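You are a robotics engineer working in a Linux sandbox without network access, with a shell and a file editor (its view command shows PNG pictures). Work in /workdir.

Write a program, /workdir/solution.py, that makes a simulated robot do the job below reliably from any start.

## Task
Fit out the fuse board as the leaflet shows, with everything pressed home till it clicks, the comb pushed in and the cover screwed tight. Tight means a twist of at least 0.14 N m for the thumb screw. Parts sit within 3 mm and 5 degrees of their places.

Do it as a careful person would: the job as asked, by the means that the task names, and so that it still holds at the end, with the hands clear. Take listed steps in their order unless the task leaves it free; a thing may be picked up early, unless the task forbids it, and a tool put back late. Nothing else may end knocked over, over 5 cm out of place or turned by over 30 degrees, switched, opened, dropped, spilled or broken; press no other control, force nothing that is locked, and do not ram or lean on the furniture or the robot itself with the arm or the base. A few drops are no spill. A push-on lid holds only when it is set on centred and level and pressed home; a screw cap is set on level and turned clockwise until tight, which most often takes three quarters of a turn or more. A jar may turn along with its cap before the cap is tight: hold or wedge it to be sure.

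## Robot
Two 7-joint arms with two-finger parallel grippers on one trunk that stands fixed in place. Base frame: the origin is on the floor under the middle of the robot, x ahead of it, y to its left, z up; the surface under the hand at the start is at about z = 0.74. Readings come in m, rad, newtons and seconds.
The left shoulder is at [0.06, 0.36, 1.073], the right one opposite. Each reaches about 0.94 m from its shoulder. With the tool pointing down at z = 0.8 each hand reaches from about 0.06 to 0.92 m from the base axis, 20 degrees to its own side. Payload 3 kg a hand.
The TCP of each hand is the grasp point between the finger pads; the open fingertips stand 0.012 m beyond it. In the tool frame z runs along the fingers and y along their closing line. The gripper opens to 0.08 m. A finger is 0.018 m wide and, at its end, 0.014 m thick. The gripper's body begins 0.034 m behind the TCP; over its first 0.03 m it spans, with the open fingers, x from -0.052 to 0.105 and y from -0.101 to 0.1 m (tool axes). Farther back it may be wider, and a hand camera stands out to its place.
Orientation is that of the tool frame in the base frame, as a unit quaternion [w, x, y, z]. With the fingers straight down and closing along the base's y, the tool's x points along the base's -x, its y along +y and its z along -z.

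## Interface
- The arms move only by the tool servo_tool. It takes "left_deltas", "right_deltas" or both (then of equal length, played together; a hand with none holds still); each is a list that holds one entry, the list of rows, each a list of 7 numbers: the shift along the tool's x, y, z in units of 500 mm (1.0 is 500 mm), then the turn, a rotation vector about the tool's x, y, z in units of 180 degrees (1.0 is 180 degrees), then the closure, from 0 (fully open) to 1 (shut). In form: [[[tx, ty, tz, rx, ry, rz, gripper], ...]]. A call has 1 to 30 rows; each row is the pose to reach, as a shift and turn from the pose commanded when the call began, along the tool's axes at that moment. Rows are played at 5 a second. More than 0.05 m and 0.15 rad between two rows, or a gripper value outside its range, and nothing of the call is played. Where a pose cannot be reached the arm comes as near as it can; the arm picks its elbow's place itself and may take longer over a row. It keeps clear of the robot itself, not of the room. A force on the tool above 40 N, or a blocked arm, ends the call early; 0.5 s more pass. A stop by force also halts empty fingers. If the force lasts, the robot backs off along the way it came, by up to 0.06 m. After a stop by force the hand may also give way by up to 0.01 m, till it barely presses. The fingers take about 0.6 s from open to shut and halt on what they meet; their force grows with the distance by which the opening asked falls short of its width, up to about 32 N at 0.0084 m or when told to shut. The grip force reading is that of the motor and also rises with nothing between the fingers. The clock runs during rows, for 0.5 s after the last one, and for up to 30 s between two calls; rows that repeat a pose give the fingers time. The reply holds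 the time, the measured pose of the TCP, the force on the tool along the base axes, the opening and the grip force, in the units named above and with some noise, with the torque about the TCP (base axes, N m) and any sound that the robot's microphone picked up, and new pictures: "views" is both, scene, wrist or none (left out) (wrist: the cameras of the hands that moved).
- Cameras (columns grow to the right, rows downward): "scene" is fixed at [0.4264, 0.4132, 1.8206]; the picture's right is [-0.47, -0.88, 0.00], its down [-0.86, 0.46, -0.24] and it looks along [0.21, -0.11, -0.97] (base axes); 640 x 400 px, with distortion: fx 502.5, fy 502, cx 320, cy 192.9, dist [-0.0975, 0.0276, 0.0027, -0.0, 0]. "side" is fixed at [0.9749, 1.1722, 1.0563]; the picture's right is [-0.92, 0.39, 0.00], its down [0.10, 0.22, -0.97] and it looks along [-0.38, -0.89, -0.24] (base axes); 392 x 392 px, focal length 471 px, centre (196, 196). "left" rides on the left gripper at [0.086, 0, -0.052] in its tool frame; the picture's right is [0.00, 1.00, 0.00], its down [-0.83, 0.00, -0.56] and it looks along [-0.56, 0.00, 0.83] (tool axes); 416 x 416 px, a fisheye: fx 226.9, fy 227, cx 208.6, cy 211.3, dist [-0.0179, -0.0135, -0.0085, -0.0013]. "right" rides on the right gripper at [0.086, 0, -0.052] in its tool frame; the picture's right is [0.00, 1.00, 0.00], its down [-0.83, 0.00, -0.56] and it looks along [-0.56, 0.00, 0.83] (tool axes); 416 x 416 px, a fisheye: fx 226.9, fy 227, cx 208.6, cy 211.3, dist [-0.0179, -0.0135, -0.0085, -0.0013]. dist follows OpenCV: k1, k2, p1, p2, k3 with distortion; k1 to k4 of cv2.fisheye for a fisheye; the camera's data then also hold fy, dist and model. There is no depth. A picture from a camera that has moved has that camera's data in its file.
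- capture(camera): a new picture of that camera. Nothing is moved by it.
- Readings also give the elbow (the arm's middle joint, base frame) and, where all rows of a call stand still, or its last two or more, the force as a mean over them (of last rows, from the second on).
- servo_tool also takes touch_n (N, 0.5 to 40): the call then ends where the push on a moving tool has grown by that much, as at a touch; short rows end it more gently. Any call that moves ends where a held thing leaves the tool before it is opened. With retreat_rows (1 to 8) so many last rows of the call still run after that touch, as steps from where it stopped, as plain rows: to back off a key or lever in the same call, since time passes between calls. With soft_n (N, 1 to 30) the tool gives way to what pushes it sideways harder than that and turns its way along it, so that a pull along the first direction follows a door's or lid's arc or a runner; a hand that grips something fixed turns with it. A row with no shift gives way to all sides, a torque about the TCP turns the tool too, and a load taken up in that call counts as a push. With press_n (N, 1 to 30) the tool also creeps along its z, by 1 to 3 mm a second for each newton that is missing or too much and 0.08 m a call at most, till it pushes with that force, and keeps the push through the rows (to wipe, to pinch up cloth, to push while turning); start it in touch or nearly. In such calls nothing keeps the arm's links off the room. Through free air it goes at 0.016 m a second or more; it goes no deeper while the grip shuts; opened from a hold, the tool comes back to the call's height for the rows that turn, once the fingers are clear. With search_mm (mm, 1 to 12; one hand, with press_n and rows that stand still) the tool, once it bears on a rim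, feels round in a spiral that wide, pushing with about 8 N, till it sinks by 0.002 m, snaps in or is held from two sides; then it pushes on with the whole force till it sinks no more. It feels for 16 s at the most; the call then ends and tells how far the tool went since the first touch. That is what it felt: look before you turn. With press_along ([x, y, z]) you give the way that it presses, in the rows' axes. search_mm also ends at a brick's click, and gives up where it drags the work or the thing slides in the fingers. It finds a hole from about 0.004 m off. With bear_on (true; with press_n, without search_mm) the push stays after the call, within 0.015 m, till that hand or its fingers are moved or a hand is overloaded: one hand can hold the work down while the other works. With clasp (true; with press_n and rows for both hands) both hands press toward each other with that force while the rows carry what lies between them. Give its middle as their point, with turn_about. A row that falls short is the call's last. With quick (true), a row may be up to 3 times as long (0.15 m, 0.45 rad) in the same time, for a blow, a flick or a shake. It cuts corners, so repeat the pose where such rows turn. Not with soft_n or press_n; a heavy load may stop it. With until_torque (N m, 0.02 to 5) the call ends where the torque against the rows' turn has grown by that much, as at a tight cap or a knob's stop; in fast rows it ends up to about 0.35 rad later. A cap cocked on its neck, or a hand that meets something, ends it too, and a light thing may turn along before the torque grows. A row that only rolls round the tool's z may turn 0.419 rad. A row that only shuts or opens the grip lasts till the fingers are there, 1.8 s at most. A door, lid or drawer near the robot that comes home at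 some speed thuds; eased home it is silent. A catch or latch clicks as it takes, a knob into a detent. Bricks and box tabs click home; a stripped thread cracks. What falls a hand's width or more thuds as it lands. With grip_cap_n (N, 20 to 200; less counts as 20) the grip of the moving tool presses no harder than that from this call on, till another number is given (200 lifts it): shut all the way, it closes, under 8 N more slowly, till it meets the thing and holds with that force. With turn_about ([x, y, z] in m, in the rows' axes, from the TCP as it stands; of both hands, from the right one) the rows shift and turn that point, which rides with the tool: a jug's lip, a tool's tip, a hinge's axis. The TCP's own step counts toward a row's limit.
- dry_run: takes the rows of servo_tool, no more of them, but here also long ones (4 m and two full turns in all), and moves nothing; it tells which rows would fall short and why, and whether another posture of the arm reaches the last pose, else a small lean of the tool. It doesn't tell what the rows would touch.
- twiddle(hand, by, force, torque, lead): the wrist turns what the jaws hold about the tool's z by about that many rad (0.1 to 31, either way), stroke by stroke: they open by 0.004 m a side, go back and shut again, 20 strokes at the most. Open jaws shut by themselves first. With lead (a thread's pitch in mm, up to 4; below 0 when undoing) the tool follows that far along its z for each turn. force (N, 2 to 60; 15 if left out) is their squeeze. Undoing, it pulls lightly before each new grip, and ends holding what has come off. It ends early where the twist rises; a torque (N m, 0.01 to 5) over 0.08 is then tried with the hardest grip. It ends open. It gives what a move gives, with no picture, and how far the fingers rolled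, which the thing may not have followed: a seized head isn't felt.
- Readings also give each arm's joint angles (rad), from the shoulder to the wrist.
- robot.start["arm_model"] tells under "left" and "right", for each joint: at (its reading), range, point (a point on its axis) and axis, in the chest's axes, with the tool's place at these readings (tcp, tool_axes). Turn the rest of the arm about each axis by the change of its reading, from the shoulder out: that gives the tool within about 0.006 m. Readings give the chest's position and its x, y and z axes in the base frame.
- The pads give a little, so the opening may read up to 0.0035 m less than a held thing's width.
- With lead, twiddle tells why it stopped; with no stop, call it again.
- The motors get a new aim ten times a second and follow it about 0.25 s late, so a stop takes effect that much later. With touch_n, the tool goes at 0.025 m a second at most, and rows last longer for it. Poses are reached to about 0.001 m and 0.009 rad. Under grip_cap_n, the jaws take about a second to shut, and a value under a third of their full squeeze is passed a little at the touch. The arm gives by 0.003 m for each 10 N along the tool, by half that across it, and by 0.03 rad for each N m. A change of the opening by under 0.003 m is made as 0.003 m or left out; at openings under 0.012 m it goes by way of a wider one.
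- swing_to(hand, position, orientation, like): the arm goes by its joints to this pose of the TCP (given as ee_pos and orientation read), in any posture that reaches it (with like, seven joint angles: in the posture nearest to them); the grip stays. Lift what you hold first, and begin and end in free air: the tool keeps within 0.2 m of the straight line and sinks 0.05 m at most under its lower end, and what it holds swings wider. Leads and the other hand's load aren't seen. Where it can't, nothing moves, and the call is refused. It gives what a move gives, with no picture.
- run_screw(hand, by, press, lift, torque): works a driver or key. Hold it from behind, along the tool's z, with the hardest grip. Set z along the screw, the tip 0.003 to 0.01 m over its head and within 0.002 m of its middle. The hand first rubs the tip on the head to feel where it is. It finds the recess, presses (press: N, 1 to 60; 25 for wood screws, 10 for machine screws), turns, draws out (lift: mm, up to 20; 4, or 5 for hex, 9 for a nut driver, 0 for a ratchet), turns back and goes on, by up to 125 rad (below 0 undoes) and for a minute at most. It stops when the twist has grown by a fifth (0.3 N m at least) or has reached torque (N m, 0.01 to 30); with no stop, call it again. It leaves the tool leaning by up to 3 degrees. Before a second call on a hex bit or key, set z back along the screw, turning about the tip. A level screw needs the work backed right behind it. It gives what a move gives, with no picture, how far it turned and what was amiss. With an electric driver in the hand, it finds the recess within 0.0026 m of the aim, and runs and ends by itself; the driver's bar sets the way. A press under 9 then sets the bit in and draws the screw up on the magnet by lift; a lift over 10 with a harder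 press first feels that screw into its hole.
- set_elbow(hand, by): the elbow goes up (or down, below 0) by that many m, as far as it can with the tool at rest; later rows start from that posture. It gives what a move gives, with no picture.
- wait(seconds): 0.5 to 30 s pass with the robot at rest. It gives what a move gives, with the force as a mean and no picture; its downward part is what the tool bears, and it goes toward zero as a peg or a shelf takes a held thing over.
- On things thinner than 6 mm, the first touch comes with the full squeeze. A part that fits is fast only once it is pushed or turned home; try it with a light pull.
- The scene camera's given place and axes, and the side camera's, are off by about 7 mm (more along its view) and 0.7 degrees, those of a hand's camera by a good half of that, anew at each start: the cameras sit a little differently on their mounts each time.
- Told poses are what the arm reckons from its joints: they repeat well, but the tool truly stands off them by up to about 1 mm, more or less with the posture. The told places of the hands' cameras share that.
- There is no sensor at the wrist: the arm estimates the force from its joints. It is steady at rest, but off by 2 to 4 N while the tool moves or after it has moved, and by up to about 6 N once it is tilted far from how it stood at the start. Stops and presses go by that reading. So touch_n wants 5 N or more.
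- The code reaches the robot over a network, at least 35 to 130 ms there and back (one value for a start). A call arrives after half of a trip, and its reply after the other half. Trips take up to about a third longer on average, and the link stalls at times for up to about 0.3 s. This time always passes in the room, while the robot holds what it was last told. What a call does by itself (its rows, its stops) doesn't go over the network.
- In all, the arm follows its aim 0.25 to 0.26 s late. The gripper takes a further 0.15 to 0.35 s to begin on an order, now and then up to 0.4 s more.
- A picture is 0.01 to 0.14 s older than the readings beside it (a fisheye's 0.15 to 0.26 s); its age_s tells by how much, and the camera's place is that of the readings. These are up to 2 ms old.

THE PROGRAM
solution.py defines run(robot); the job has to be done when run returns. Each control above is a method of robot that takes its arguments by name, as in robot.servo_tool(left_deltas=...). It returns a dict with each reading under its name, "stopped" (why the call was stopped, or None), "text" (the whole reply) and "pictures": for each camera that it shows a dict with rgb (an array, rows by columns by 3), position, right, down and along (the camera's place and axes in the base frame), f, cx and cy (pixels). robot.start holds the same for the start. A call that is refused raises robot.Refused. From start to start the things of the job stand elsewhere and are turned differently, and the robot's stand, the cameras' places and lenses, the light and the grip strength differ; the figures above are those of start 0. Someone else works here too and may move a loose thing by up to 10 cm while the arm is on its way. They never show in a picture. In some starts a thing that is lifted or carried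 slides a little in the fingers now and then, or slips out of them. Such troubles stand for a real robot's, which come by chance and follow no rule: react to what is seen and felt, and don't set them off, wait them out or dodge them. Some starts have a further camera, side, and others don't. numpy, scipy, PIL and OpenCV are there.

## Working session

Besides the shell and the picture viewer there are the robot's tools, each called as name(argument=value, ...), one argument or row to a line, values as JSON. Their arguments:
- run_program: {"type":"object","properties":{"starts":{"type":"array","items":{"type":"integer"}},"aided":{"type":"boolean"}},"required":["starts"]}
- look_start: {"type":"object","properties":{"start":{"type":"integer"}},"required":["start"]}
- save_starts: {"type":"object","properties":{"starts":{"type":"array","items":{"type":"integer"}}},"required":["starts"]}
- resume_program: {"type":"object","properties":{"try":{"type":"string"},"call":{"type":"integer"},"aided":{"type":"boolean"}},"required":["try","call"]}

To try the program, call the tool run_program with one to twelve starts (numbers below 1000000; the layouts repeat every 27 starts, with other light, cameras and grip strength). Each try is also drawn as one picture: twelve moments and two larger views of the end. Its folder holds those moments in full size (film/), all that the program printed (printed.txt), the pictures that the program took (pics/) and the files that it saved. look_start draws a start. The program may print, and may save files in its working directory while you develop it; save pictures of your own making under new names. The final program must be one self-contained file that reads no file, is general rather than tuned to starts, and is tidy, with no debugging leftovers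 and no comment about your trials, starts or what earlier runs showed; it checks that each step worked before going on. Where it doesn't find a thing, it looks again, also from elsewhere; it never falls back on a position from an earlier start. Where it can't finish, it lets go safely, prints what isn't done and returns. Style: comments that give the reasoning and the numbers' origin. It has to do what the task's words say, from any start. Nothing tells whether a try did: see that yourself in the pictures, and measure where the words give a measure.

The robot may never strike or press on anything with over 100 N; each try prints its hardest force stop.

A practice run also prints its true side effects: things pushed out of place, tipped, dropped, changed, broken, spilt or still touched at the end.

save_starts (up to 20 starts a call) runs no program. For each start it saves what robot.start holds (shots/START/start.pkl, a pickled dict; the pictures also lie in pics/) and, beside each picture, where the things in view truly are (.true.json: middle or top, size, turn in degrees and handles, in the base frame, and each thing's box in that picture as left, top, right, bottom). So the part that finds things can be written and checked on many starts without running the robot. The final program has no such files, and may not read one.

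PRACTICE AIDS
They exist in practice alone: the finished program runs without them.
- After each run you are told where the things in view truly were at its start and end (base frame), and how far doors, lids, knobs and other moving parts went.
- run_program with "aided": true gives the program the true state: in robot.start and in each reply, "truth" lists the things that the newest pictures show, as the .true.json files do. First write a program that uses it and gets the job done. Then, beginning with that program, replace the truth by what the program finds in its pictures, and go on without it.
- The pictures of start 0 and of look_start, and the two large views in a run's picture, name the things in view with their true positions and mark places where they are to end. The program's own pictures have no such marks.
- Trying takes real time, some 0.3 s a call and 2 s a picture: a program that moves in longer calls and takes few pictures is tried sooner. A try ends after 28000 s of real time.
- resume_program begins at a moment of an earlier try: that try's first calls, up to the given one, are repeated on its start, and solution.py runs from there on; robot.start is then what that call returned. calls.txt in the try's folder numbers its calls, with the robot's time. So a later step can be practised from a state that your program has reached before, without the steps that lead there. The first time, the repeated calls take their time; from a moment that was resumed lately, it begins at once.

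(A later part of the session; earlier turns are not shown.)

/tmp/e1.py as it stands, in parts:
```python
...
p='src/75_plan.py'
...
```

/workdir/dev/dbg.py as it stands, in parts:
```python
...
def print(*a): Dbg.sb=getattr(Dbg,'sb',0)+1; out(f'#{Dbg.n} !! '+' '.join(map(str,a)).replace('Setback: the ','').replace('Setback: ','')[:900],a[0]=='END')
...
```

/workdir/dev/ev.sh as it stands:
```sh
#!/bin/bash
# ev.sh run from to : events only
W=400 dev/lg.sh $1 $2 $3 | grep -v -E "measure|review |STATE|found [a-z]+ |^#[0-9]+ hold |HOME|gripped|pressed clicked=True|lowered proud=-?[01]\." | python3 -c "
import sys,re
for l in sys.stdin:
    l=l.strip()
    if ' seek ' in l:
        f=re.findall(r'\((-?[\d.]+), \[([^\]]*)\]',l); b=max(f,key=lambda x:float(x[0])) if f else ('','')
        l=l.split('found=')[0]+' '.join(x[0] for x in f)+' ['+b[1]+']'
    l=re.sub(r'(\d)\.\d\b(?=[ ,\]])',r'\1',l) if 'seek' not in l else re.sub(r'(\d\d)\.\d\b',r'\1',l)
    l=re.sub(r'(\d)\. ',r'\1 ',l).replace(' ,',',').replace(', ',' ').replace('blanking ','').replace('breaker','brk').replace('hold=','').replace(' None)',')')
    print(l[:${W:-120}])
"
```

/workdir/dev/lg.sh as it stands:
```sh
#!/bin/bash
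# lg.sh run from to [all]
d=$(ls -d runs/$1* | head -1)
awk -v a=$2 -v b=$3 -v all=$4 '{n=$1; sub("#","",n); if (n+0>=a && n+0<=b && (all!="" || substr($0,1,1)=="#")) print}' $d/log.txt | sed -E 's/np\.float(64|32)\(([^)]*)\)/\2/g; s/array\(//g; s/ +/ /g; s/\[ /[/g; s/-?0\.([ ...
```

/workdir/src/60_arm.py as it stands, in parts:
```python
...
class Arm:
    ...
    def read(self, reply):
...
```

run_program(
  starts=[12,23,6,7,9,21],
)

```text
start 12: the program ran to its end; ended at 323 s after 128 calls; force stops 0; side effects: none; picture: runs/027_start12/film.png
truly, at the start (base frame, m): fuse board box middle [0.698, 0.256, 0.771], turned -138.0 degrees; comb busbar middle [0.553, 0.304, 0.748], turned -137.0 degrees; cable entry plate middle [0.63, 0.496, 0.753], turned -133.0 degrees; cable entry plate middle [0.634, 0.42, 0.753], turned -120.0 degrees; fuse board cover middle [0.93, 0.479, 0.763], turned -129.0 degrees; red main switch middle [0.518, 0.003, 0.778], turned -143.0 degrees; blue residual current switch middle [0.58, 0.072, 0.778], turned -131.0 degrees; yellow twenty-five amp breaker middle [0.426, 0.069, 0.778], turned -122.0 degrees; blue twenty amp breaker middle [0.509, 0.175, 0.778], turned -141.0 degrees; grey sixteen amp breaker middle [0.363, -0.012, 0.778], turned -113.0 degrees; grey sixteen amp breaker middle [0.468, 0.155, 0.778], turned -143.0 degrees; red ten amp breaker middle [0.448, 0.109, 0.778], turned -135.0 degrees; green six amp breaker middle [0.461, -0.054, 0.778], turned -142.0 degrees; blue neutral bar middle [0.453, 0.282, 0.752], turned -141.0 degrees; green earth bar middle [0.327, 0.195, 0.752], turned -151.0 degrees; blanking plug middle [0.675, 0.47, 0.748], turned -141.0 degrees
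truly, at the end (base frame, m): fuse board box middle [0.698, 0.256, 0.771], turned -138.0 degrees; comb busbar middle [0.553, 0.304, 0.748], turned -137.0 degrees; cable entry plate middle [0.63, 0.496, 0.753], turned -133.0 degrees; cable entry plate middle [0.634, 0.42, 0.753], turned -120.0 degrees; fuse board cover middle [0.93, 0.479, 0.763], turned -129.0 degrees; red main switch middle [0.518, 0.003, 0.778], turned -143.0 degrees; blue residual current switch middle [0.58, 0.072, 0.778], turned -131.0 degrees; yellow twenty-five amp breaker middle [0.426, 0.069, 0.778], turned -122.0 degrees; blue twenty amp breaker middle [0.369, 0.045, 0.778], turned 45.0 degrees; grey sixteen amp breaker middle [0.363, -0.012, 0.778], turned -113.0 degrees; grey sixteen amp breaker middle [0.468, 0.155, 0.778], turned -143.0 degrees; red ten amp breaker middle [0.448, 0.109, 0.778], turned -135.0 degrees; green six amp breaker middle [0.461, -0.054, 0.778], turned -142.0 degrees; blue neutral bar middle [0.725, 0.229, 0.75], turned -138.0 degrees; green earth bar middle [0.327, 0.195, 0.752], turned -151.0 degrees; blanking plug middle [0.675, 0.47, 0.748], turned -141.0 degrees
#128 !! END ['neutral bar'] real 320 setbacks 1

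start 23: the program ran to its end; ended at 776 s after 347 calls; force stops 0; side effects: none; picture: runs/027_start23/film.png
truly, at the start (base frame, m): fuse board box middle [0.687, 0.263, 0.771], turned -138.0 degrees; comb busbar middle [0.531, 0.32, 0.748], turned -135.0 degrees; cable entry plate middle [0.616, 0.432, 0.753], turned -116.0 degrees; cable entry plate middle [0.625, 0.383, 0.753], turned -142.0 degrees; fuse board cover middle [0.924, 0.476, 0.763], turned -142.0 degrees; red main switch middle [0.576, -0.026, 0.778], turned -118.0 degrees; blue residual current switch middle [0.617, 0.076, 0.778], turned -148.0 degrees; yellow twenty-five amp breaker middle [0.405, 0.084, 0.778], turned -150.0 degrees; blue twenty amp breaker middle [0.509, 0.196, 0.778], turned -142.0 degrees; grey sixteen amp breaker middle [0.374, 0.044, 0.778], turned -135.0 degrees; grey sixteen amp breaker middle [0.484, 0.128, 0.778], turned -132.0 degrees; red ten amp breaker middle [0.448, 0.109, 0.778], turned -135.0 degrees; green six amp breaker middle [0.486, -0.036, 0.778], turned -149.0 degrees; blue neutral bar middle [0.421, 0.284, 0.752], turned -126.0 degrees; green earth bar middle [0.412, 0.205, 0.752], turned -133.0 degrees; blanking plug middle [0.678, 0.493, 0.748], turned -116.0 degrees
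truly, at the end (base frame, m): fuse board box middle [0.686, 0.264, 0.771], turned -138.0 degrees; comb busbar middle [0.531, 0.32, 0.748], turned -135.0 degrees; cable entry plate middle [0.785, 0.228, 0.761], turned -138.0 degrees; cable entry plate middle [0.711, 0.161, 0.761], turned -138.0 degrees; fuse board cover middle [0.924, 0.476, 0.763], turned -142.0 degrees; red main switch middle [0.752, 0.324, 0.785], turned -138.0 degrees; blue residual current switch middle [0.725, 0.3, 0.785], turned -138.0 degrees; yellow twenty-five amp breaker middle [0.405, 0.084, 0.778], turned -150.0 degrees; blue twenty amp breaker middle [0.509, 0.196, 0.778], turned -142.0 degrees; grey sixteen amp breaker middle [0.374, 0.044, 0.778], turned -135.0 degrees; grey sixteen amp breaker middle [0.537, 0.062, 0.778], turned 45.0 degrees; red ten amp breaker middle [0.448, 0.109, 0.778], turned -135.0 degrees; green six amp breaker middle [0.486, -0.036, 0.778], turned -149.0 degrees; blue neutral bar middle [0.768, 0.25, 0.756], turned -137.0 degrees; green earth bar middle [0.691, 0.18, 0.756], turned -138.0 degrees; blanking plug middle [0.678, 0.493, 0.748], turned -116.0 degrees
#347 !! END cut OK real 770 setbacks 10

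start 6: the program ran to its end; ended at 681 s after 292 calls; force stops 0; side effects: none; picture: runs/027_start6/film.png
truly, at the start (base frame, m): fuse board box middle [0.702, 0.26, 0.771], turned -140.0 degrees; comb busbar middle [0.532, 0.333, 0.748], turned -130.0 degrees; cable entry plate middle [0.628, 0.495, 0.753], turned -122.0 degrees; cable entry plate middle [0.648, 0.437, 0.753], turned -109.0 degrees; fuse board cover middle [0.902, 0.488, 0.763], turned -135.0 degrees; red main switch middle [0.541, 0.025, 0.778], turned -113.0 degrees; blue residual current switch middle [0.597, 0.074, 0.778], turned -124.0 degrees; yellow twenty-five amp breaker middle [0.402, 0.085, 0.778], turned -133.0 degrees; blue twenty amp breaker middle [0.517, 0.193, 0.778], turned -120.0 degrees; grey sixteen amp breaker middle [0.362, -0.006, 0.778], turned -104.0 degrees; grey sixteen amp breaker middle [0.482, 0.14, 0.778], turned -135.0 degrees; red ten amp breaker middle [0.442, 0.12, 0.778], turned -139.0 degrees; green six amp breaker middle [0.53, -0.052, 0.778], turned -130.0 degrees; blue neutral bar middle [0.43, 0.306, 0.752], turned -134.0 degrees; green earth bar middle [0.291, 0.149, 0.752], turned -115.0 degrees; blanking plug middle [0.689, 0.477, 0.748], turned -135.0 degrees
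truly, at the end (base frame, m): fuse board box middle [0.701, 0.264, 0.771], turned -140.0 degrees; comb busbar middle [0.532, 0.333, 0.748], turned -130.0 degrees; cable entry plate middle [0.482, 0.04, 0.753], turned -135.0 degrees; cable entry plate middle [0.799, 0.224, 0.761], turned -140.0 degrees; fuse board cover middle [0.902, 0.488, 0.763], turned -135.0 degrees; red main switch middle [0.451, -0.081, 0.778], turned 45.0 degrees; blue residual current switch middle [0.597, 0.075, 0.778], turned -125.0 degrees; yellow twenty-five amp breaker middle [0.402, 0.085, 0.778], turned -133.0 degrees; blue twenty amp breaker middle [0.517, 0.193, 0.778], turned -120.0 degrees; grey sixteen amp breaker middle [0.362, -0.006, 0.778], turned -104.0 degrees; grey sixteen amp breaker middle [0.481, 0.141, 0.778], turned -135.0 degrees; red ten amp breaker middle [0.621, 0.429, 0.778], turned 45.0 degrees; green six amp breaker middle [0.53, -0.052, 0.778], turned -130.0 degrees; blue neutral bar middle [0.783, 0.246, 0.756], turned 40.0 degrees; green earth bar middle [0.703, 0.18, 0.756], turned 40.0 degrees; blanking plug middle [0.689, 0.477, 0.748], turned -135.0 degrees
#292 !! END ['right entry plate'] real 690 setbacks 7

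start 7: the program ran to its end; ended at 858 s after 355 calls; force stops 0; side effects: none; picture: runs/027_start7/film.png
truly, at the start (base frame, m): fuse board box middle [0.695, 0.261, 0.771], turned -138.0 degrees; comb busbar middle [0.531, 0.303, 0.748], turned -139.0 degrees; cable entry plate middle [0.626, 0.44, 0.753], turned -147.0 degrees; cable entry plate middle [0.651, 0.403, 0.753], turned -135.0 degrees; fuse board cover middle [0.931, 0.49, 0.763], turned -133.0 degrees; red main switch middle [0.586, -0.042, 0.778], turned -121.0 degrees; blue residual current switch middle [0.594, 0.081, 0.778], turned -140.0 degrees; yellow twenty-five amp breaker middle [0.513, 0.032, 0.778], turned -109.0 degrees; blue twenty amp breaker middle [0.499, 0.187, 0.778], turned -131.0 degrees; grey sixteen amp breaker middle [0.391, 0.089, 0.778], turned -134.0 degrees; grey sixteen amp breaker middle [0.474, 0.159, 0.778], turned -135.0 degrees; red ten amp breaker middle [0.437, 0.122, 0.778], turned -139.0 degrees; green six amp breaker middle [0.503, -0.064, 0.778], turned -134.0 degrees; blue neutral bar middle [0.467, 0.312, 0.752], turned -145.0 degrees; green earth bar middle [0.334, 0.032, 0.752], turned -136.0 degrees; blanking plug middle [0.671, 0.49, 0.748], turned -127.0 degrees
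truly, at the end (base frame, m): fuse board box middle [0.719, 0.286, 0.771], turned -135.0 degrees; comb busbar middle [0.531, 0.303, 0.748], turned -139.0 degrees; cable entry plate middle [0.748, 0.2, 0.757], turned -136.0 degrees; cable entry plate middle [0.82, 0.254, 0.761], turned -135.0 degrees; fuse board cover middle [0.931, 0.49, 0.763], turned -133.0 degrees; red main switch middle [0.586, -0.042, 0.778], turned -121.0 degrees; blue residual current switch middle [0.594, 0.081, 0.778], turned -140.0 degrees; yellow twenty-five amp breaker middle [0.513, 0.032, 0.778], turned -109.0 degrees; blue twenty amp breaker middle [0.405, -0.029, 0.778], turned 45.0 degrees; grey sixteen amp breaker middle [0.391, 0.089, 0.778], turned -134.0 degrees; grey sixteen amp breaker middle [0.456, 0.182, 0.778], turned -139.0 degrees; red ten amp breaker middle [0.437, 0.122, 0.778], turned -139.0 degrees; green six amp breaker middle [0.503, -0.064, 0.778], turned -134.0 degrees; blue neutral bar middle [0.803, 0.276, 0.756], turned -135.0 degrees; green earth bar middle [0.729, 0.202, 0.756], turned -135.0 degrees; blanking plug middle [0.671, 0.49, 0.748], turned -127.0 degrees
#355 !! END ['right entry plate'] real 835 setbacks 6

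start 9: the program ran to its end; ended at 270 s after 128 calls; force stops 0; side effects: fb breaker2 on the floor; picture: runs/027_start9/film.png
truly, at the start (base frame, m): fuse board box middle [0.72, 0.237, 0.771], turned -138.0 degrees; comb busbar middle [0.554, 0.331, 0.748], turned -124.0 degrees; cable entry plate middle [0.539, 0.392, 0.753], turned -136.0 degrees; cable entry plate middle [0.7, 0.409, 0.753], turned -139.0 degrees; fuse board cover middle [0.907, 0.455, 0.763], turned -135.0 degrees; red main switch middle [0.558, -0.021, 0.778], turned -148.0 degrees; blue residual current switch middle [0.6, 0.052, 0.778], turned -140.0 degrees; yellow twenty-five amp breaker middle [0.41, 0.074, 0.778], turned -143.0 degrees; blue twenty amp breaker middle [0.532, 0.181, 0.778], turned -136.0 degrees; grey sixteen amp breaker middle [0.333, 0.037, 0.778], turned -118.0 degrees; grey sixteen amp breaker middle [0.481, 0.138, 0.778], turned -132.0 degrees; red ten amp breaker middle [0.495, 0.059, 0.778], turned -138.0 degrees; green six amp breaker middle [0.517, -0.068, 0.778], turned -134.0 degrees; blue neutral bar middle [0.426, 0.312, 0.752], turned -139.0 degrees; green earth bar middle [0.356, 0.17, 0.752], turned -150.0 degrees; blanking plug middle [0.675, 0.463, 0.748], turned -116.0 degrees
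truly, at the end (base frame, m): fuse board box middle [0.72, 0.237, 0.771], turned -138.0 degrees; comb busbar middle [0.554, 0.331, 0.748], turned -124.0 degrees; cable entry plate middle [0.539, 0.392, 0.753], turned -136.0 degrees; cable entry plate middle [0.7, 0.409, 0.753], turned -139.0 degrees; fuse board cover middle [0.907, 0.455, 0.763], turned -135.0 degrees; red main switch middle [0.558, -0.021, 0.778], turned -148.0 degrees; blue residual current switch middle [0.6, 0.052, 0.778], turned -140.0 degrees; yellow twenty-five amp breaker middle [0.419, -0.054, 0.778], turned 45.0 degrees; blue twenty amp breaker middle [0.532, 0.181, 0.778], turned -136.0 degrees; grey sixteen amp breaker middle [0.326, -0.001, 0.009], turned -84.0 degrees; grey sixteen amp breaker middle [0.471, 0.196, 0.778], turned 45.0 degrees; red ten amp breaker middle [0.496, 0.055, 0.778], turned -145.0 degrees; green six amp breaker middle [0.517, -0.068, 0.778], turned -134.0 degrees; blue neutral bar middle [0.442, 0.088, 0.746], turned -63.0 degrees; green earth bar middle [0.356, 0.17, 0.752], turned -150.0 degrees; blanking plug middle [0.675, 0.463, 0.748], turned -116.0 degrees
#128 !! END ['neutral bar'] real 287 setbacks 4

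start 21: the program ran to its end; ended at 336 s after 144 calls; force stops 0; side effects: none; picture: runs/027_start21/film.png
truly, at the start (base frame, m): fuse board box middle [0.715, 0.217, 0.771], turned -137.0 degrees; comb busbar middle [0.556, 0.296, 0.748], turned -143.0 degrees; cable entry plate middle [0.572, 0.386, 0.753], turned -124.0 degrees; cable entry plate middle [0.693, 0.387, 0.753], turned -138.0 degrees; fuse board cover middle [0.923, 0.454, 0.763], turned -140.0 degrees; red main switch middle [0.512, 0.023, 0.778], turned -148.0 degrees; blue residual current switch middle [0.581, 0.072, 0.778], turned -143.0 degrees; yellow twenty-five amp breaker middle [0.415, 0.077, 0.778], turned -141.0 degrees; blue twenty amp breaker middle [0.492, 0.184, 0.778], turned -134.0 degrees; grey sixteen amp breaker middle [0.362, 0.063, 0.778], turned -134.0 degrees; grey sixteen amp breaker middle [0.489, 0.124, 0.778], turned -132.0 degrees; red ten amp breaker middle [0.427, 0.128, 0.778], turned -136.0 degrees; green six amp breaker middle [0.583, -0.094, 0.778], turned -139.0 degrees; blue neutral bar middle [0.496, 0.323, 0.752], turned -112.0 degrees; green earth bar middle [0.348, 0.193, 0.752], turned -153.0 degrees; blanking plug middle [0.642, 0.438, 0.748], turned -161.0 degrees
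truly, at the end (base frame, m): fuse board box middle [0.717, 0.221, 0.771], turned -136.0 degrees; comb busbar middle [0.556, 0.296, 0.748], turned -143.0 degrees; cable entry plate middle [0.572, 0.386, 0.753], turned -124.0 degrees; cable entry plate middle [0.693, 0.387, 0.753], turned -138.0 degrees; fuse board cover middle [0.923, 0.454, 0.763], turned -140.0 degrees; red main switch middle [0.512, 0.023, 0.778], turned -148.0 degrees; blue residual current switch middle [0.581, 0.072, 0.778], turned -143.0 degrees; yellow twenty-five amp breaker middle [0.415, 0.077, 0.778], turned -141.0 degrees; blue twenty amp breaker middle [0.492, 0.184, 0.778], turned -134.0 degrees; grey sixteen amp breaker middle [0.362, 0.063, 0.778], turned -134.0 degrees; grey sixteen amp breaker middle [0.489, 0.124, 0.778], turned -132.0 degrees; red ten amp breaker middle [0.436, -0.073, 0.778], turned 45.0 degrees; green six amp breaker middle [0.583, -0.094, 0.778], turned -139.0 degrees; blue neutral bar middle [0.8, 0.21, 0.756], turned -136.0 degrees; green earth bar middle [0.776, 0.126, 0.746], turned 44.0 degrees; blanking plug middle [0.642, 0.438, 0.748], turned -161.0 degrees
#144 !! END ['earth bar'] real 336 setbacks 5
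```

```bash
cd /workdir; for s in 12 9 21; do echo == $s; W=140 dev/ev.sh 027_start$s 30 400 | head -32; done
```

```text
== 12
#36 plan blue brk 6 (4 [0 0 65 0 180 0 ]) 59 0)
#48 set down blue brk 6 at=[369 45 739 0 0 45]
#50 plan neutral bar (1 [0 0 16. 180 0 0]) 26 0)
#59 DROP neutral bar share=1 box=[-33 46 96]
#60 !! dropped on purpose
#67 seek neutral bar 1.57 1.59 1.59 [752 254 749 34 -91 -110]
#67 plan neutral bar None
#67 drag neutral bar tool=[743 263 770 0 180 0 ] step=[-7 -18 0 ]
#78 seek neutral bar 1.46 1.53 1.54 1.54 1.39 1.39 [755 243 751 -90 -34 31]
#78 plan neutral bar None
#78 drag neutral bar tool=[745 252 769 0 180 0 ] step=[-28 -28 0 ]
#89 seek neutral bar 1.48 1.51 1.51 [743 229 750 40 -106 -99]
#89 plan neutral bar None
#89 drag neutral bar tool=[736 233 768 0 180 0 ] step=[7 18 0 ]
#101 seek neutral bar 1.48 1.56 1.57 1.57 [751 235 749 40 -104 -102]
#101 plan neutral bar None
#101 drag neutral bar tool=[741 247 768 0 180 0 ] step=[-18 -7 0 ]
#112 seek neutral bar 1.39 1.38 1.59 1.59 1.59 [744 231 750 -90 -34 32]
#112 plan neutral bar None
#112 drag neutral bar tool=[734 241 768 0 180 0 ] step=[-18 -7 0 ]
#123 seek neutral bar 1.49 1.61 1.6 1.6 [738 225 751 -95 -36 31]
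#123 plan neutral bar None
#123 drag neutral bar tool=[728 235 769 0 180 0 ] step=[-18 -7 0 ]
#128 !! END ['neutral bar'] real 320 setbacks 1
== 9
#36 plan neutral bar (2 [0 0 16. 180 0 0]) 26 0)
#44 !! part has slipped out of the fingers
#51 seek neutral bar 1.68 1.67 1.67 [432 303 746 85 34 34]
#51 plan neutral bar (9 [0 10 11 90 0 0 ]) 36 0)
#60 loan (3 [-34 0 7 127 0 127]) 26)
#61 DROP neutral bar share=0.88 box=[298 -56 168]
#62 !! dropped on purpose
#68 seek neutral bar 1.33 1.28 1.28 1.28 [450 92 746 79 -49 -49]
#68 plan yellow brk 5 (4 [0 0 65 180 0 0 ]) 59 0)
#79 set down yellow brk 5 at=[418 -53 739 0 0 44]
#81 plan grey brk 8 (4 [0 0 65 0 180 0 ]) 59 0)
#89 !! part has slipped out of the fingers
#96 seek grey brk 8 1.62 1.54 [482 133 740 0.0 0.0 -131]
#96 plan grey brk 8 (4 [0 0 65 0 180 0 ]) 59 0)
#108 set down grey brk 8 at=[469 195 739 0 0 45 ]
#110 plan grey brk 7 (4 [0 0 65 180 0 0 ]) 59 0)
#119 !! part has slipped out of the fingers
#127 seek grey brk 7 0.37 0.33 0.54 0.42 0.42 0.39 0.42 [515 205 766 -31 47 -47]
#128 !! END ['neutral bar'] real 287 setbacks 4
== 21
#36 plan neutral bar (3 [0 0 18 180 0 0 ]) 26 0)
#44 DROP neutral bar share=1 box=[-53 65 95 ]
#45 !! dropped on purpose
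#52 seek neutral bar 1.27 1.27 1.27 [799 204 746 1.8 -1.8 -137]
#54 confirm neutral bar offset=[0 0 2 1 -0 0]
#55 touch tool=[0 0 -2 0 0 -0]
#57 fingertips proud=1.21
#59 plan red brk 9 (4 [0 0 65 180 0 0 ]) 59 0)
#70 set down red brk 9 at=[435 -72 739 0 -0 44]
#72 plan earth bar (3 [0 0 18 0 -180 0 ]) 26 0)
#81 DROP earth bar share=0 box=[282 -236 95]
#82 !! dropped on purpose
#90 seek earth bar 1.15 1.18 1.18 1.18 [347 194 742 -0.1 0.1 -152]
#90 plan earth bar (3 [0 0 18 0 180 0 ]) 26 0)
#102 !! part has slipped out of the fingers
#109 seek earth bar 1.5 1.46 1.46 [756 100 762 -68 166 -0.0]
#109 plan earth bar None
#109 drag earth bar tool=[753 100 776 81 140 -14] step=[7 18 0 ]
#119 seek earth bar 1.08 1.31 1.33 1.33 [759 123 758 128 53 19]
#119 plan earth bar None
#119 drag earth bar tool=[753 103 777 81 140 -14] step=[28 28 0 ]
#129 seek earth bar 1.4 1.35 1.35 [767 133 746 85 34 34]
#129 plan earth bar None
#129 !! earth bar is out of the hand's reach where it seems to be
#136 seek earth bar 1.4 1.36 1.36 1.36 1.36 [767 133 746 85 34 34]
#136 plan earth bar None
#136 !! earth bar is out of the hand's reach where it seems to be
#143 seek earth bar 1.42 1.35 1.35 1.35 [767 133 746 -41 101 -101]
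#144 !! END ['earth bar'] real 336 setbacks 5
```

```bash
cd /workdir; cat > dev/slips.py <<'E'
import sys,glob,re
for f in sorted(sum((glob.glob(f'runs/{a}*/log.txt') for a in sys.argv[1:]),[])):
    L=open(f).read().split('\n'); grips=0; o=[]
    for i,l in enumerate(L):
        if ' gripped ' in l: grips+=1; g=i
        if ' plan ' in l: name=l.split(' plan ')[1].split(' hold')[0]
        if 'left the tool' in l or 'has slid' in l:
            P=lambda x:[float(v) for v in re.search(r'p\[([^\]]*)\]',x).group(1).split()]
            j=max(k for k in range(i+1) if ' servo ' in L[k] and ' p[' in L[k]); a=P(L[g-1]); b=P(L[j])
            n=sum(' servo ' in x for x in L[g:i+1])
            o.append(f"{name[:8]}:{'slid' if 'slid' in l else 'OUT'} call+{n} up{b[2]-a[2]:.0f} far{((a[0]-b[0])**2+(a[1]-b[1])**2)**.5:.0f}")
    print(f.split('/')[1],grips,'|',' | '.join(o))
E
python dev/slips.py 023 024 027
```

```text
023_start14 0 | 
023_start19 26 | 
023_start21 27 | red brea:slid call+4 up95 far161 | main swi:OUT call+2 up96 far307 | grey bre:OUT call+2 up96 far365
023_start5 28 | 
023_start6 16 | cover:slid call+2 up92 far312
023_start9 11 | neutral :slid call+3 up96 far386 | neutral :slid call+3 up95 far256 | neutral :slid call+5 up93 far1 | neutral :OUT call+1 up95 far1 | neutral :OUT call+1 up78 far1
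024_start10 25 | earth ba:slid call+2 up96 far382 | grey bre:OUT call+1 up96 far1 | blanking:slid call+3 up97 far12 | blanking:slid call+4 up86 far13
024_start12 8 | 
024_start14 0 | 
024_start15 10 | red brea:slid call+4 up95 far156 | residual:OUT call+2 up94 far271
024_start18 0 | 
024_start20 1 | 
024_start21 4 | neutral :OUT call+3 up96 far303 | neutral :slid call+3 up87 far387 | neutral :slid call+3 up134 far16
024_start22 14 | 
024_start23 8 | 
024_start6 9 | blue bre:OUT call+3 up73 far2
024_start7 6 | 
024_start9 26 | residual:OUT call+1 up83 far1 | red brea:OUT call+2 up95 far131
027_start12 2 | 
027_start21 4 | earth ba:OUT call+4 up81 far377
027_start23 15 | neutral :slid call+7 up-70 far361
027_start6 14 | 
027_start7 14 | neutral :OUT call+1 up95 far1
027_start9 6 | neutral :OUT call+1 up68 far1 | grey bre:OUT call+1 up68 far1 | grey bre:OUT call+2 up95 far67
```

```bash
cd /workdir; for s in 23 6 7; do echo == $s; W=110 dev/ev.sh 027_start$s 30 400 | grep -v -E "confirm|touch tool|dropped on" | head -44; done
```

```text
== 23
#36 plan neutral bar (5 [0 0 21 180 0 0 ]) 20 20)
#46 DROP neutral bar share=0.99 box=[-42 57 95]
#55 seek neutral bar 1.59 1.59 1.59 [759 257 756 89 24 23]
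#55 plan neutral bar (9 [0 7 11 -0 127 -127]) 36 0)
#62 loan (2 [34 0 7 100 0 -149]) 26)
#71 take back (1 [0 0 18 180 0 0 ]) 26)
#76 lent m1 [-0 -0 -1 0 0 0]
#78 lent m1.19 [-0 0 -1 -0 0 0]
#80 lent m1 [-1 0 -0 -0 -0 0]
#90 !! neutral bar has slid in the fingers
#103 plan grey brk 8 (4 [0 0 65 0 -180 0 ]) 59 0)
#115 !! something is in the way of the grey brk 8
#119 set down grey brk 8 at=[536 62 740 0 0 45]
#121 plan earth bar (1 [0 0 18 0 -180 0 ]) 26 0)
#129 DROP earth bar share=0 box=[242 -142 94]
#141 seek earth bar 1.43 1.4 1.4 [410 205 740 -0.0 -0.0 -133]
#141 plan earth bar (1 [0 0 18 0 -180 0 ]) 26 0)
#160 plan left entry plate (2 [0 0 28 179 0 15]) 25 0)
#168 DROP left entry plate share=0.69 box=[-53 15 101]
#179 seek left entry plate 1.17 1.39 1.39 1.39 1.38 1.38 [755 259 754 -94 -48 38]
#179 plan left entry plate (9 [0 -12 4 -44 44 81]) 78 0)
#194 !! box is not where it was
#207 !! box is not where it was
#232 fingertips proud=-0.3
#234 plan right entry plate (1 [0 0 28 180 0 0 ]) 19 0)
#243 DROP right entry plate share=0.95 box=[44 76 99 ]
#259 fingertips proud=-0.2
#261 plan main switch (0 [0 0 65 180 0 0 ]) 59 0)
#270 DROP main switch share=1 box=[-85 -0 95]
#283 plan residual current switch (0 [0 0 65 180 0 0 ]) 59 0)
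#292 DROP residual current switch share=0.64 box=[37 69 116]
#304 seek residual current switch 1.59 1.59 [608 253 792 -30 113 51]
#304 plan residual current switch (12 [-21 0 61 0 67 0 ]) 59 0)
#312 loan (4 [24 0 61 100 0 -149]) 59)
#320 take back (2 [-6 0 65 180 0 0 ]) 59)
#324 lent m1.44 [-1 -0 1 -0 0 0]
#326 lent m1.37 [-1 0 1 -0 0 0]
#328 lent m1.35 [-1 0 0 -0 0 0]
#347 !! END cut OK real 770 setbacks 10
== 6
#36 plan neutral bar (2 [0 0 18 180 0 0 ]) 26 0)
#44 DROP neutral bar share=1 box=[-52 65 94]
#52 seek neutral bar 1.56 1.56 1.56 [791 257 756 -100 -8.8 0.6]
#52 plan neutral bar (10 [13 -10 11 -89 -3 3]) 36 0)
#60 loan (3 [-34 0 7 127 0 127]) 26)
#67 take back (2 [0 0 16. 180 0 0]) 26)
#70 lent m1.38 [3 -0 -6 -0 -0 0 ]
#70 take back (2 [0 0 16. 180 0 0]) 26)
#74 lent m1.13 [0 -0 -2 -0 0 0 ]
#76 lent m1.34 [0 -0 -0 -1 0 0 ]
#78 lent m1.42 [-0 -0 2 -1 0 0 ]
#91 lowered proud=4 entry=[0 -0 2 11 0 0 ] at=[0 0 6 10 0 -0]
#94 felt proud=0.61 at=[-1 -1 2 10 -0 -0]
#102 fingertips proud=1.98
#104 plan earth bar (3 [0 0 18 0 -170 0 ]) 26 0)
#112 DROP earth bar share=0 box=[388 -178 95]
#120 seek earth bar 1.22 1.27 1.28 1.28 [294 159 741 -1.5 -0.9 63]
#120 plan earth bar (3 [0 0 21 177 0 31]) 26 0)
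#135 lowered proud=2.07 entry=[0 0 2 6 0 0 ] at=[-0 0 2 5 0 -0]
#143 fingertips proud=1.48
#145 plan left entry plate (2 [0 0 28 127 -127 0 ]) 78 0)
#153 DROP left entry plate share=1 box=[-50 93 94]
#161 seek left entry plate 1.49 1.41 1.41 1.41 1.41 [791 206 745 -40 102 -102]
#161 plan left entry plate (2 [0 -2 32 -122 -122 -10]) 78 0)
#181 fingertips proud=-0.74
#183 plan right entry plate None
#183 !! right entry plate is out of the hand's reach where it seems to be
#190 seek right entry plate 1.37 1.26 1.28 1.26 1.26 1.26 1.26 [791 205 745 85 34 34]
#190 plan right entry plate None
#190 drag right entry plate tool=[782 173 765 41 155 -7] step=[-28 -28 0 ]
#201 seek right entry plate 1.35 1.27 1.28 1.27 1.27 1.27 1.27 [765 180 745 85 32 32]
#201 plan right entry plate (9 [0 9 12 61 61 -73]) 78 0)
#208 loan (5 [-19 0 26 176 0 35]) 25)
#209 DROP right entry plate share=0.88 box=[270 23 167]
#218 seek right entry plate 1.44 1.35 1.35 1.34 1.34 [537 80 745 86 -27 -27]
#218 plan main switch (4 [0 0 65 180 0 0 ]) 59 0)
#226 DROP main switch share=0 box=[274 79 95]
#237 seek main switch 1.27 1.36 [533 23 752 -47 -26 -113]
#237 plan main switch (7 [18 0 65 0 -154 0 ]) 59 0)
#249 set down main switch at=[451 -80 739 0 0 44]
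#251 plan red brk 9 (4 [0 0 65 0 180 0 ]) 59 0)
#264 set down red brk 9 at=[621 428 739 -0 0 45]
#266 plan right entry plate (12 [0 9 20 76 -76 64]) 78 0)
#273 loan (4 [0 0 -6 68 0 -166]) 25)
== 7
#36 plan blue brk 6 (4 [0 0 65 0 -180 0 ]) 59 0)
#48 set down blue brk 6 at=[405 -28 739 -0 -0 45 ]
#50 plan neutral bar (1 [14 0 18 0 -180 0 ]) 26 0)
#59 !! part has slipped out of the fingers
#66 seek neutral bar 1.71 1.64 1.64 [429 287 746 -55 87 -87]
#66 plan neutral bar (9 [0 -7 11 0 -127 -127]) 30 0)
#74 loan (2 [34 0 7 100 0 -149]) 26)
#75 DROP neutral bar share=0 box=[181 -195 100]
#84 seek neutral bar 1.69 1.62 1.62 [429 287 746 -54 88 -88]
#84 plan neutral bar (9 [0 -7 11 0 -127 -127]) 36 0)
#92 loan (2 [34 0 7 100 0 -149]) 26)
#99 take back (1 [0 0 18 180 0 0 ]) 26)
#103 lent m0.99 [-0 -0 -1 0 0 -0]
#105 lent m1.29 [-0 -0 -1 0 0 0 ]
#107 lent m1.37 [-0 -0 -0 0 0 0 ]
#125 plan earth bar (5 [34 0 16 180 0 0 ]) 26 0)
#134 DROP earth bar share=0.76 box=[154 56 103]
#142 seek earth bar 1.44 1.39 1.39 [620 135 746 86 -30 -30]
#142 plan earth bar None
#142 drag earth bar tool=[590 144 766 145 -84 25] step=[-28 28 0 ]
#153 seek earth bar 1.57 1.54 1.54 1.54 [593 164 746 -37 -104 104]
#153 plan earth bar None
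#153 drag earth bar tool=[560 178 764 155 90 0 ] step=[-28 28 0 ]
#164 seek earth bar 1.49 1.48 1.48 1.48 [566 191 746 -37 -104 104]
#164 plan earth bar None
#164 drag earth bar tool=[558 180 764 -90 155 0 ] step=[-20 0 0]
#175 seek earth bar 1.63 1.59 1.59 1.59 [547 191 746 86 -30 -30]
#175 plan earth bar None
#175 drag earth bar tool=[509 193 764 0 180 0 ] step=[-18 -7 0 ]
#186 seek earth bar 1.59 1.53 1.53 1.53 [530 185 746 -36 -105 105]
#186 plan earth bar (11 [-32 -10 11 -90 0 0 ]) 36 0)
#193 loan (2 [24 1 11 -57 -85 85]) 36)
#200 take back (1 [0 0 18 0 170 0 ]) 26)
#204 lent m1.27 [-0 -0 1 0 -0 -0]
#206 lent m1.36 [-0 -0 1 0 -0 -0]
#208 lent m1.35 [-0 -0 0 0 -0 -0]
#226 plan left entry plate (2 [0 0 28 -127 127 0 ]) 78 0)
#235 DROP left entry plate share=0 box=[-59 -136 94]
#243 seek left entry plate 1.74 1.67 1.67 1.67 1.67 [650 403 740 0.0 -0.0 45]
#243 plan left entry plate (2 [0 0 28 127 127 0 ]) 78 0)
#263 fingertips proud=-1.01
#265 plan right entry plate (2 [0 0 28 127 -127 0 ]) 78 0)
#273 DROP right entry plate share=0.38 box=[-22 -76 95]
#281 seek right entry plate 1.49 1.49 1.49 1.49 1.49 [613 307 779 45 -147 50]
```

```bash
cd /workdir; ls; wc -l src/*.py; ls runs | tail -30; cat dev/m6.py; cat dev/mk.py
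```

```text
dev
pics
runs
shots
solution.py
src
start0
    67 src/10_geometry.py
   215 src/20_shapes.py
   116 src/30_parts.py
   218 src/40_camera.py
   317 src/50_search.py
   169 src/60_arm.py
   220 src/65_kit.py
   315 src/70_scene.py
   282 src/75_plan.py
   507 src/80_job.py
  2426 total
020_start2
021_start2
022_start3
022_start5
023_start14
023_start19
023_start21
023_start5
023_start6
023_start9
024_start10
024_start12
024_start14
024_start15
024_start18
024_start20
024_start21
024_start22
024_start23
024_start6
024_start7
024_start9
025_start0
026_start0
027_start12
027_start21
027_start23
027_start6
027_start7
027_start9
GROUPS=[range(0,6),range(6,13),range(13,20)]
def setup(job):
    global STEPS; STEPS=16
    def tighten(screw): note('skip tighten')
    job.tighten=tighten
    seed=int(abs(np.array(job.robot.start['left_ee_pos'])@[1e4,1e5,1e6]))+SALT
    rng=np.random.default_rng(seed); group=GROUPS[seed%3] if GROUP is None else GROUP
    todo=set(rng.permutation(list(group))[:COUNT].tolist()); note('GROUP',sorted(todo))
    if CUT: del job.parts[max(todo)+1:max(todo)+1]; job.last=max(todo)
    arm=job.arm; move=arm.move; step=job.step
    def stepping(part):
        if CUT and job.parts.index(part)>job.last: raise KeyboardInterrupt
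        step(part)
    job.step=stepping
    def dropping(*poses,**k):
        part=job.held
        if part and job.parts.index(part) in todo and len(poses)>3:
            todo.discard(job.parts.index(part))
            share=0 if rng.uniform()<0.2 else min(1,rng.uniform(0.3,1.3))
            way=list(poses[:int(len(poses)*share)]) or [arm.pose]
            servo=job.robot.servo_tool
            def opening(left_deltas):
                rows=left_deltas[0]
                if len(rows)<20 or rows[-1]==rows[-2]:
                    rows=rows+[list(rows[-1])]
                    for row in rows[-3:]: row[6]=max(0,1-(arm.opening+0.02)/0.08)
                return servo(left_deltas=[rows])
            job.robot.servo_tool=opening
            try: arm.follow(way)
            finally: del job.robot.servo_tool
            note('DROP',part.name,share=share,box=mm(inverse(job.box.pose)@arm.pose@job.in_hand)[:3])
            arm.grip(0); raise Setback('dropped on purpose')
        return move(*poses,**k)
    arm.move=dropping
GROUP=range(0,6); COUNT=6; CUT=True; SALT=0
import sys,glob,base64,zlib,pickle
# mk.py main.py [run_start state]
txt=''.join(open(f).read() for f in sorted(glob.glob('src/[1-8]*.py')))+open('dev/dbg.py').read()
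st=''
if len(sys.argv)>2:
    d=glob.glob(f'runs/{sys.argv[2]}*')[0]; raw=open(f'{d}/state_{sys.argv[3]}.pkl','rb').read(); st=base64.b64encode(zlib.compress(raw)).decode()
    n=pickle.loads(raw)['n']; calls=open(f'{d}/calls.txt').read().split('\n'); print(d,'state at',n,[c for c in calls if c and abs(int(c.split()[0])-n)<2])
txt+=f'STATE={st!r}\n'+open(sys.argv[1]).read()
open('solution.py','w').write(txt); compile(txt,'s','exec')
```

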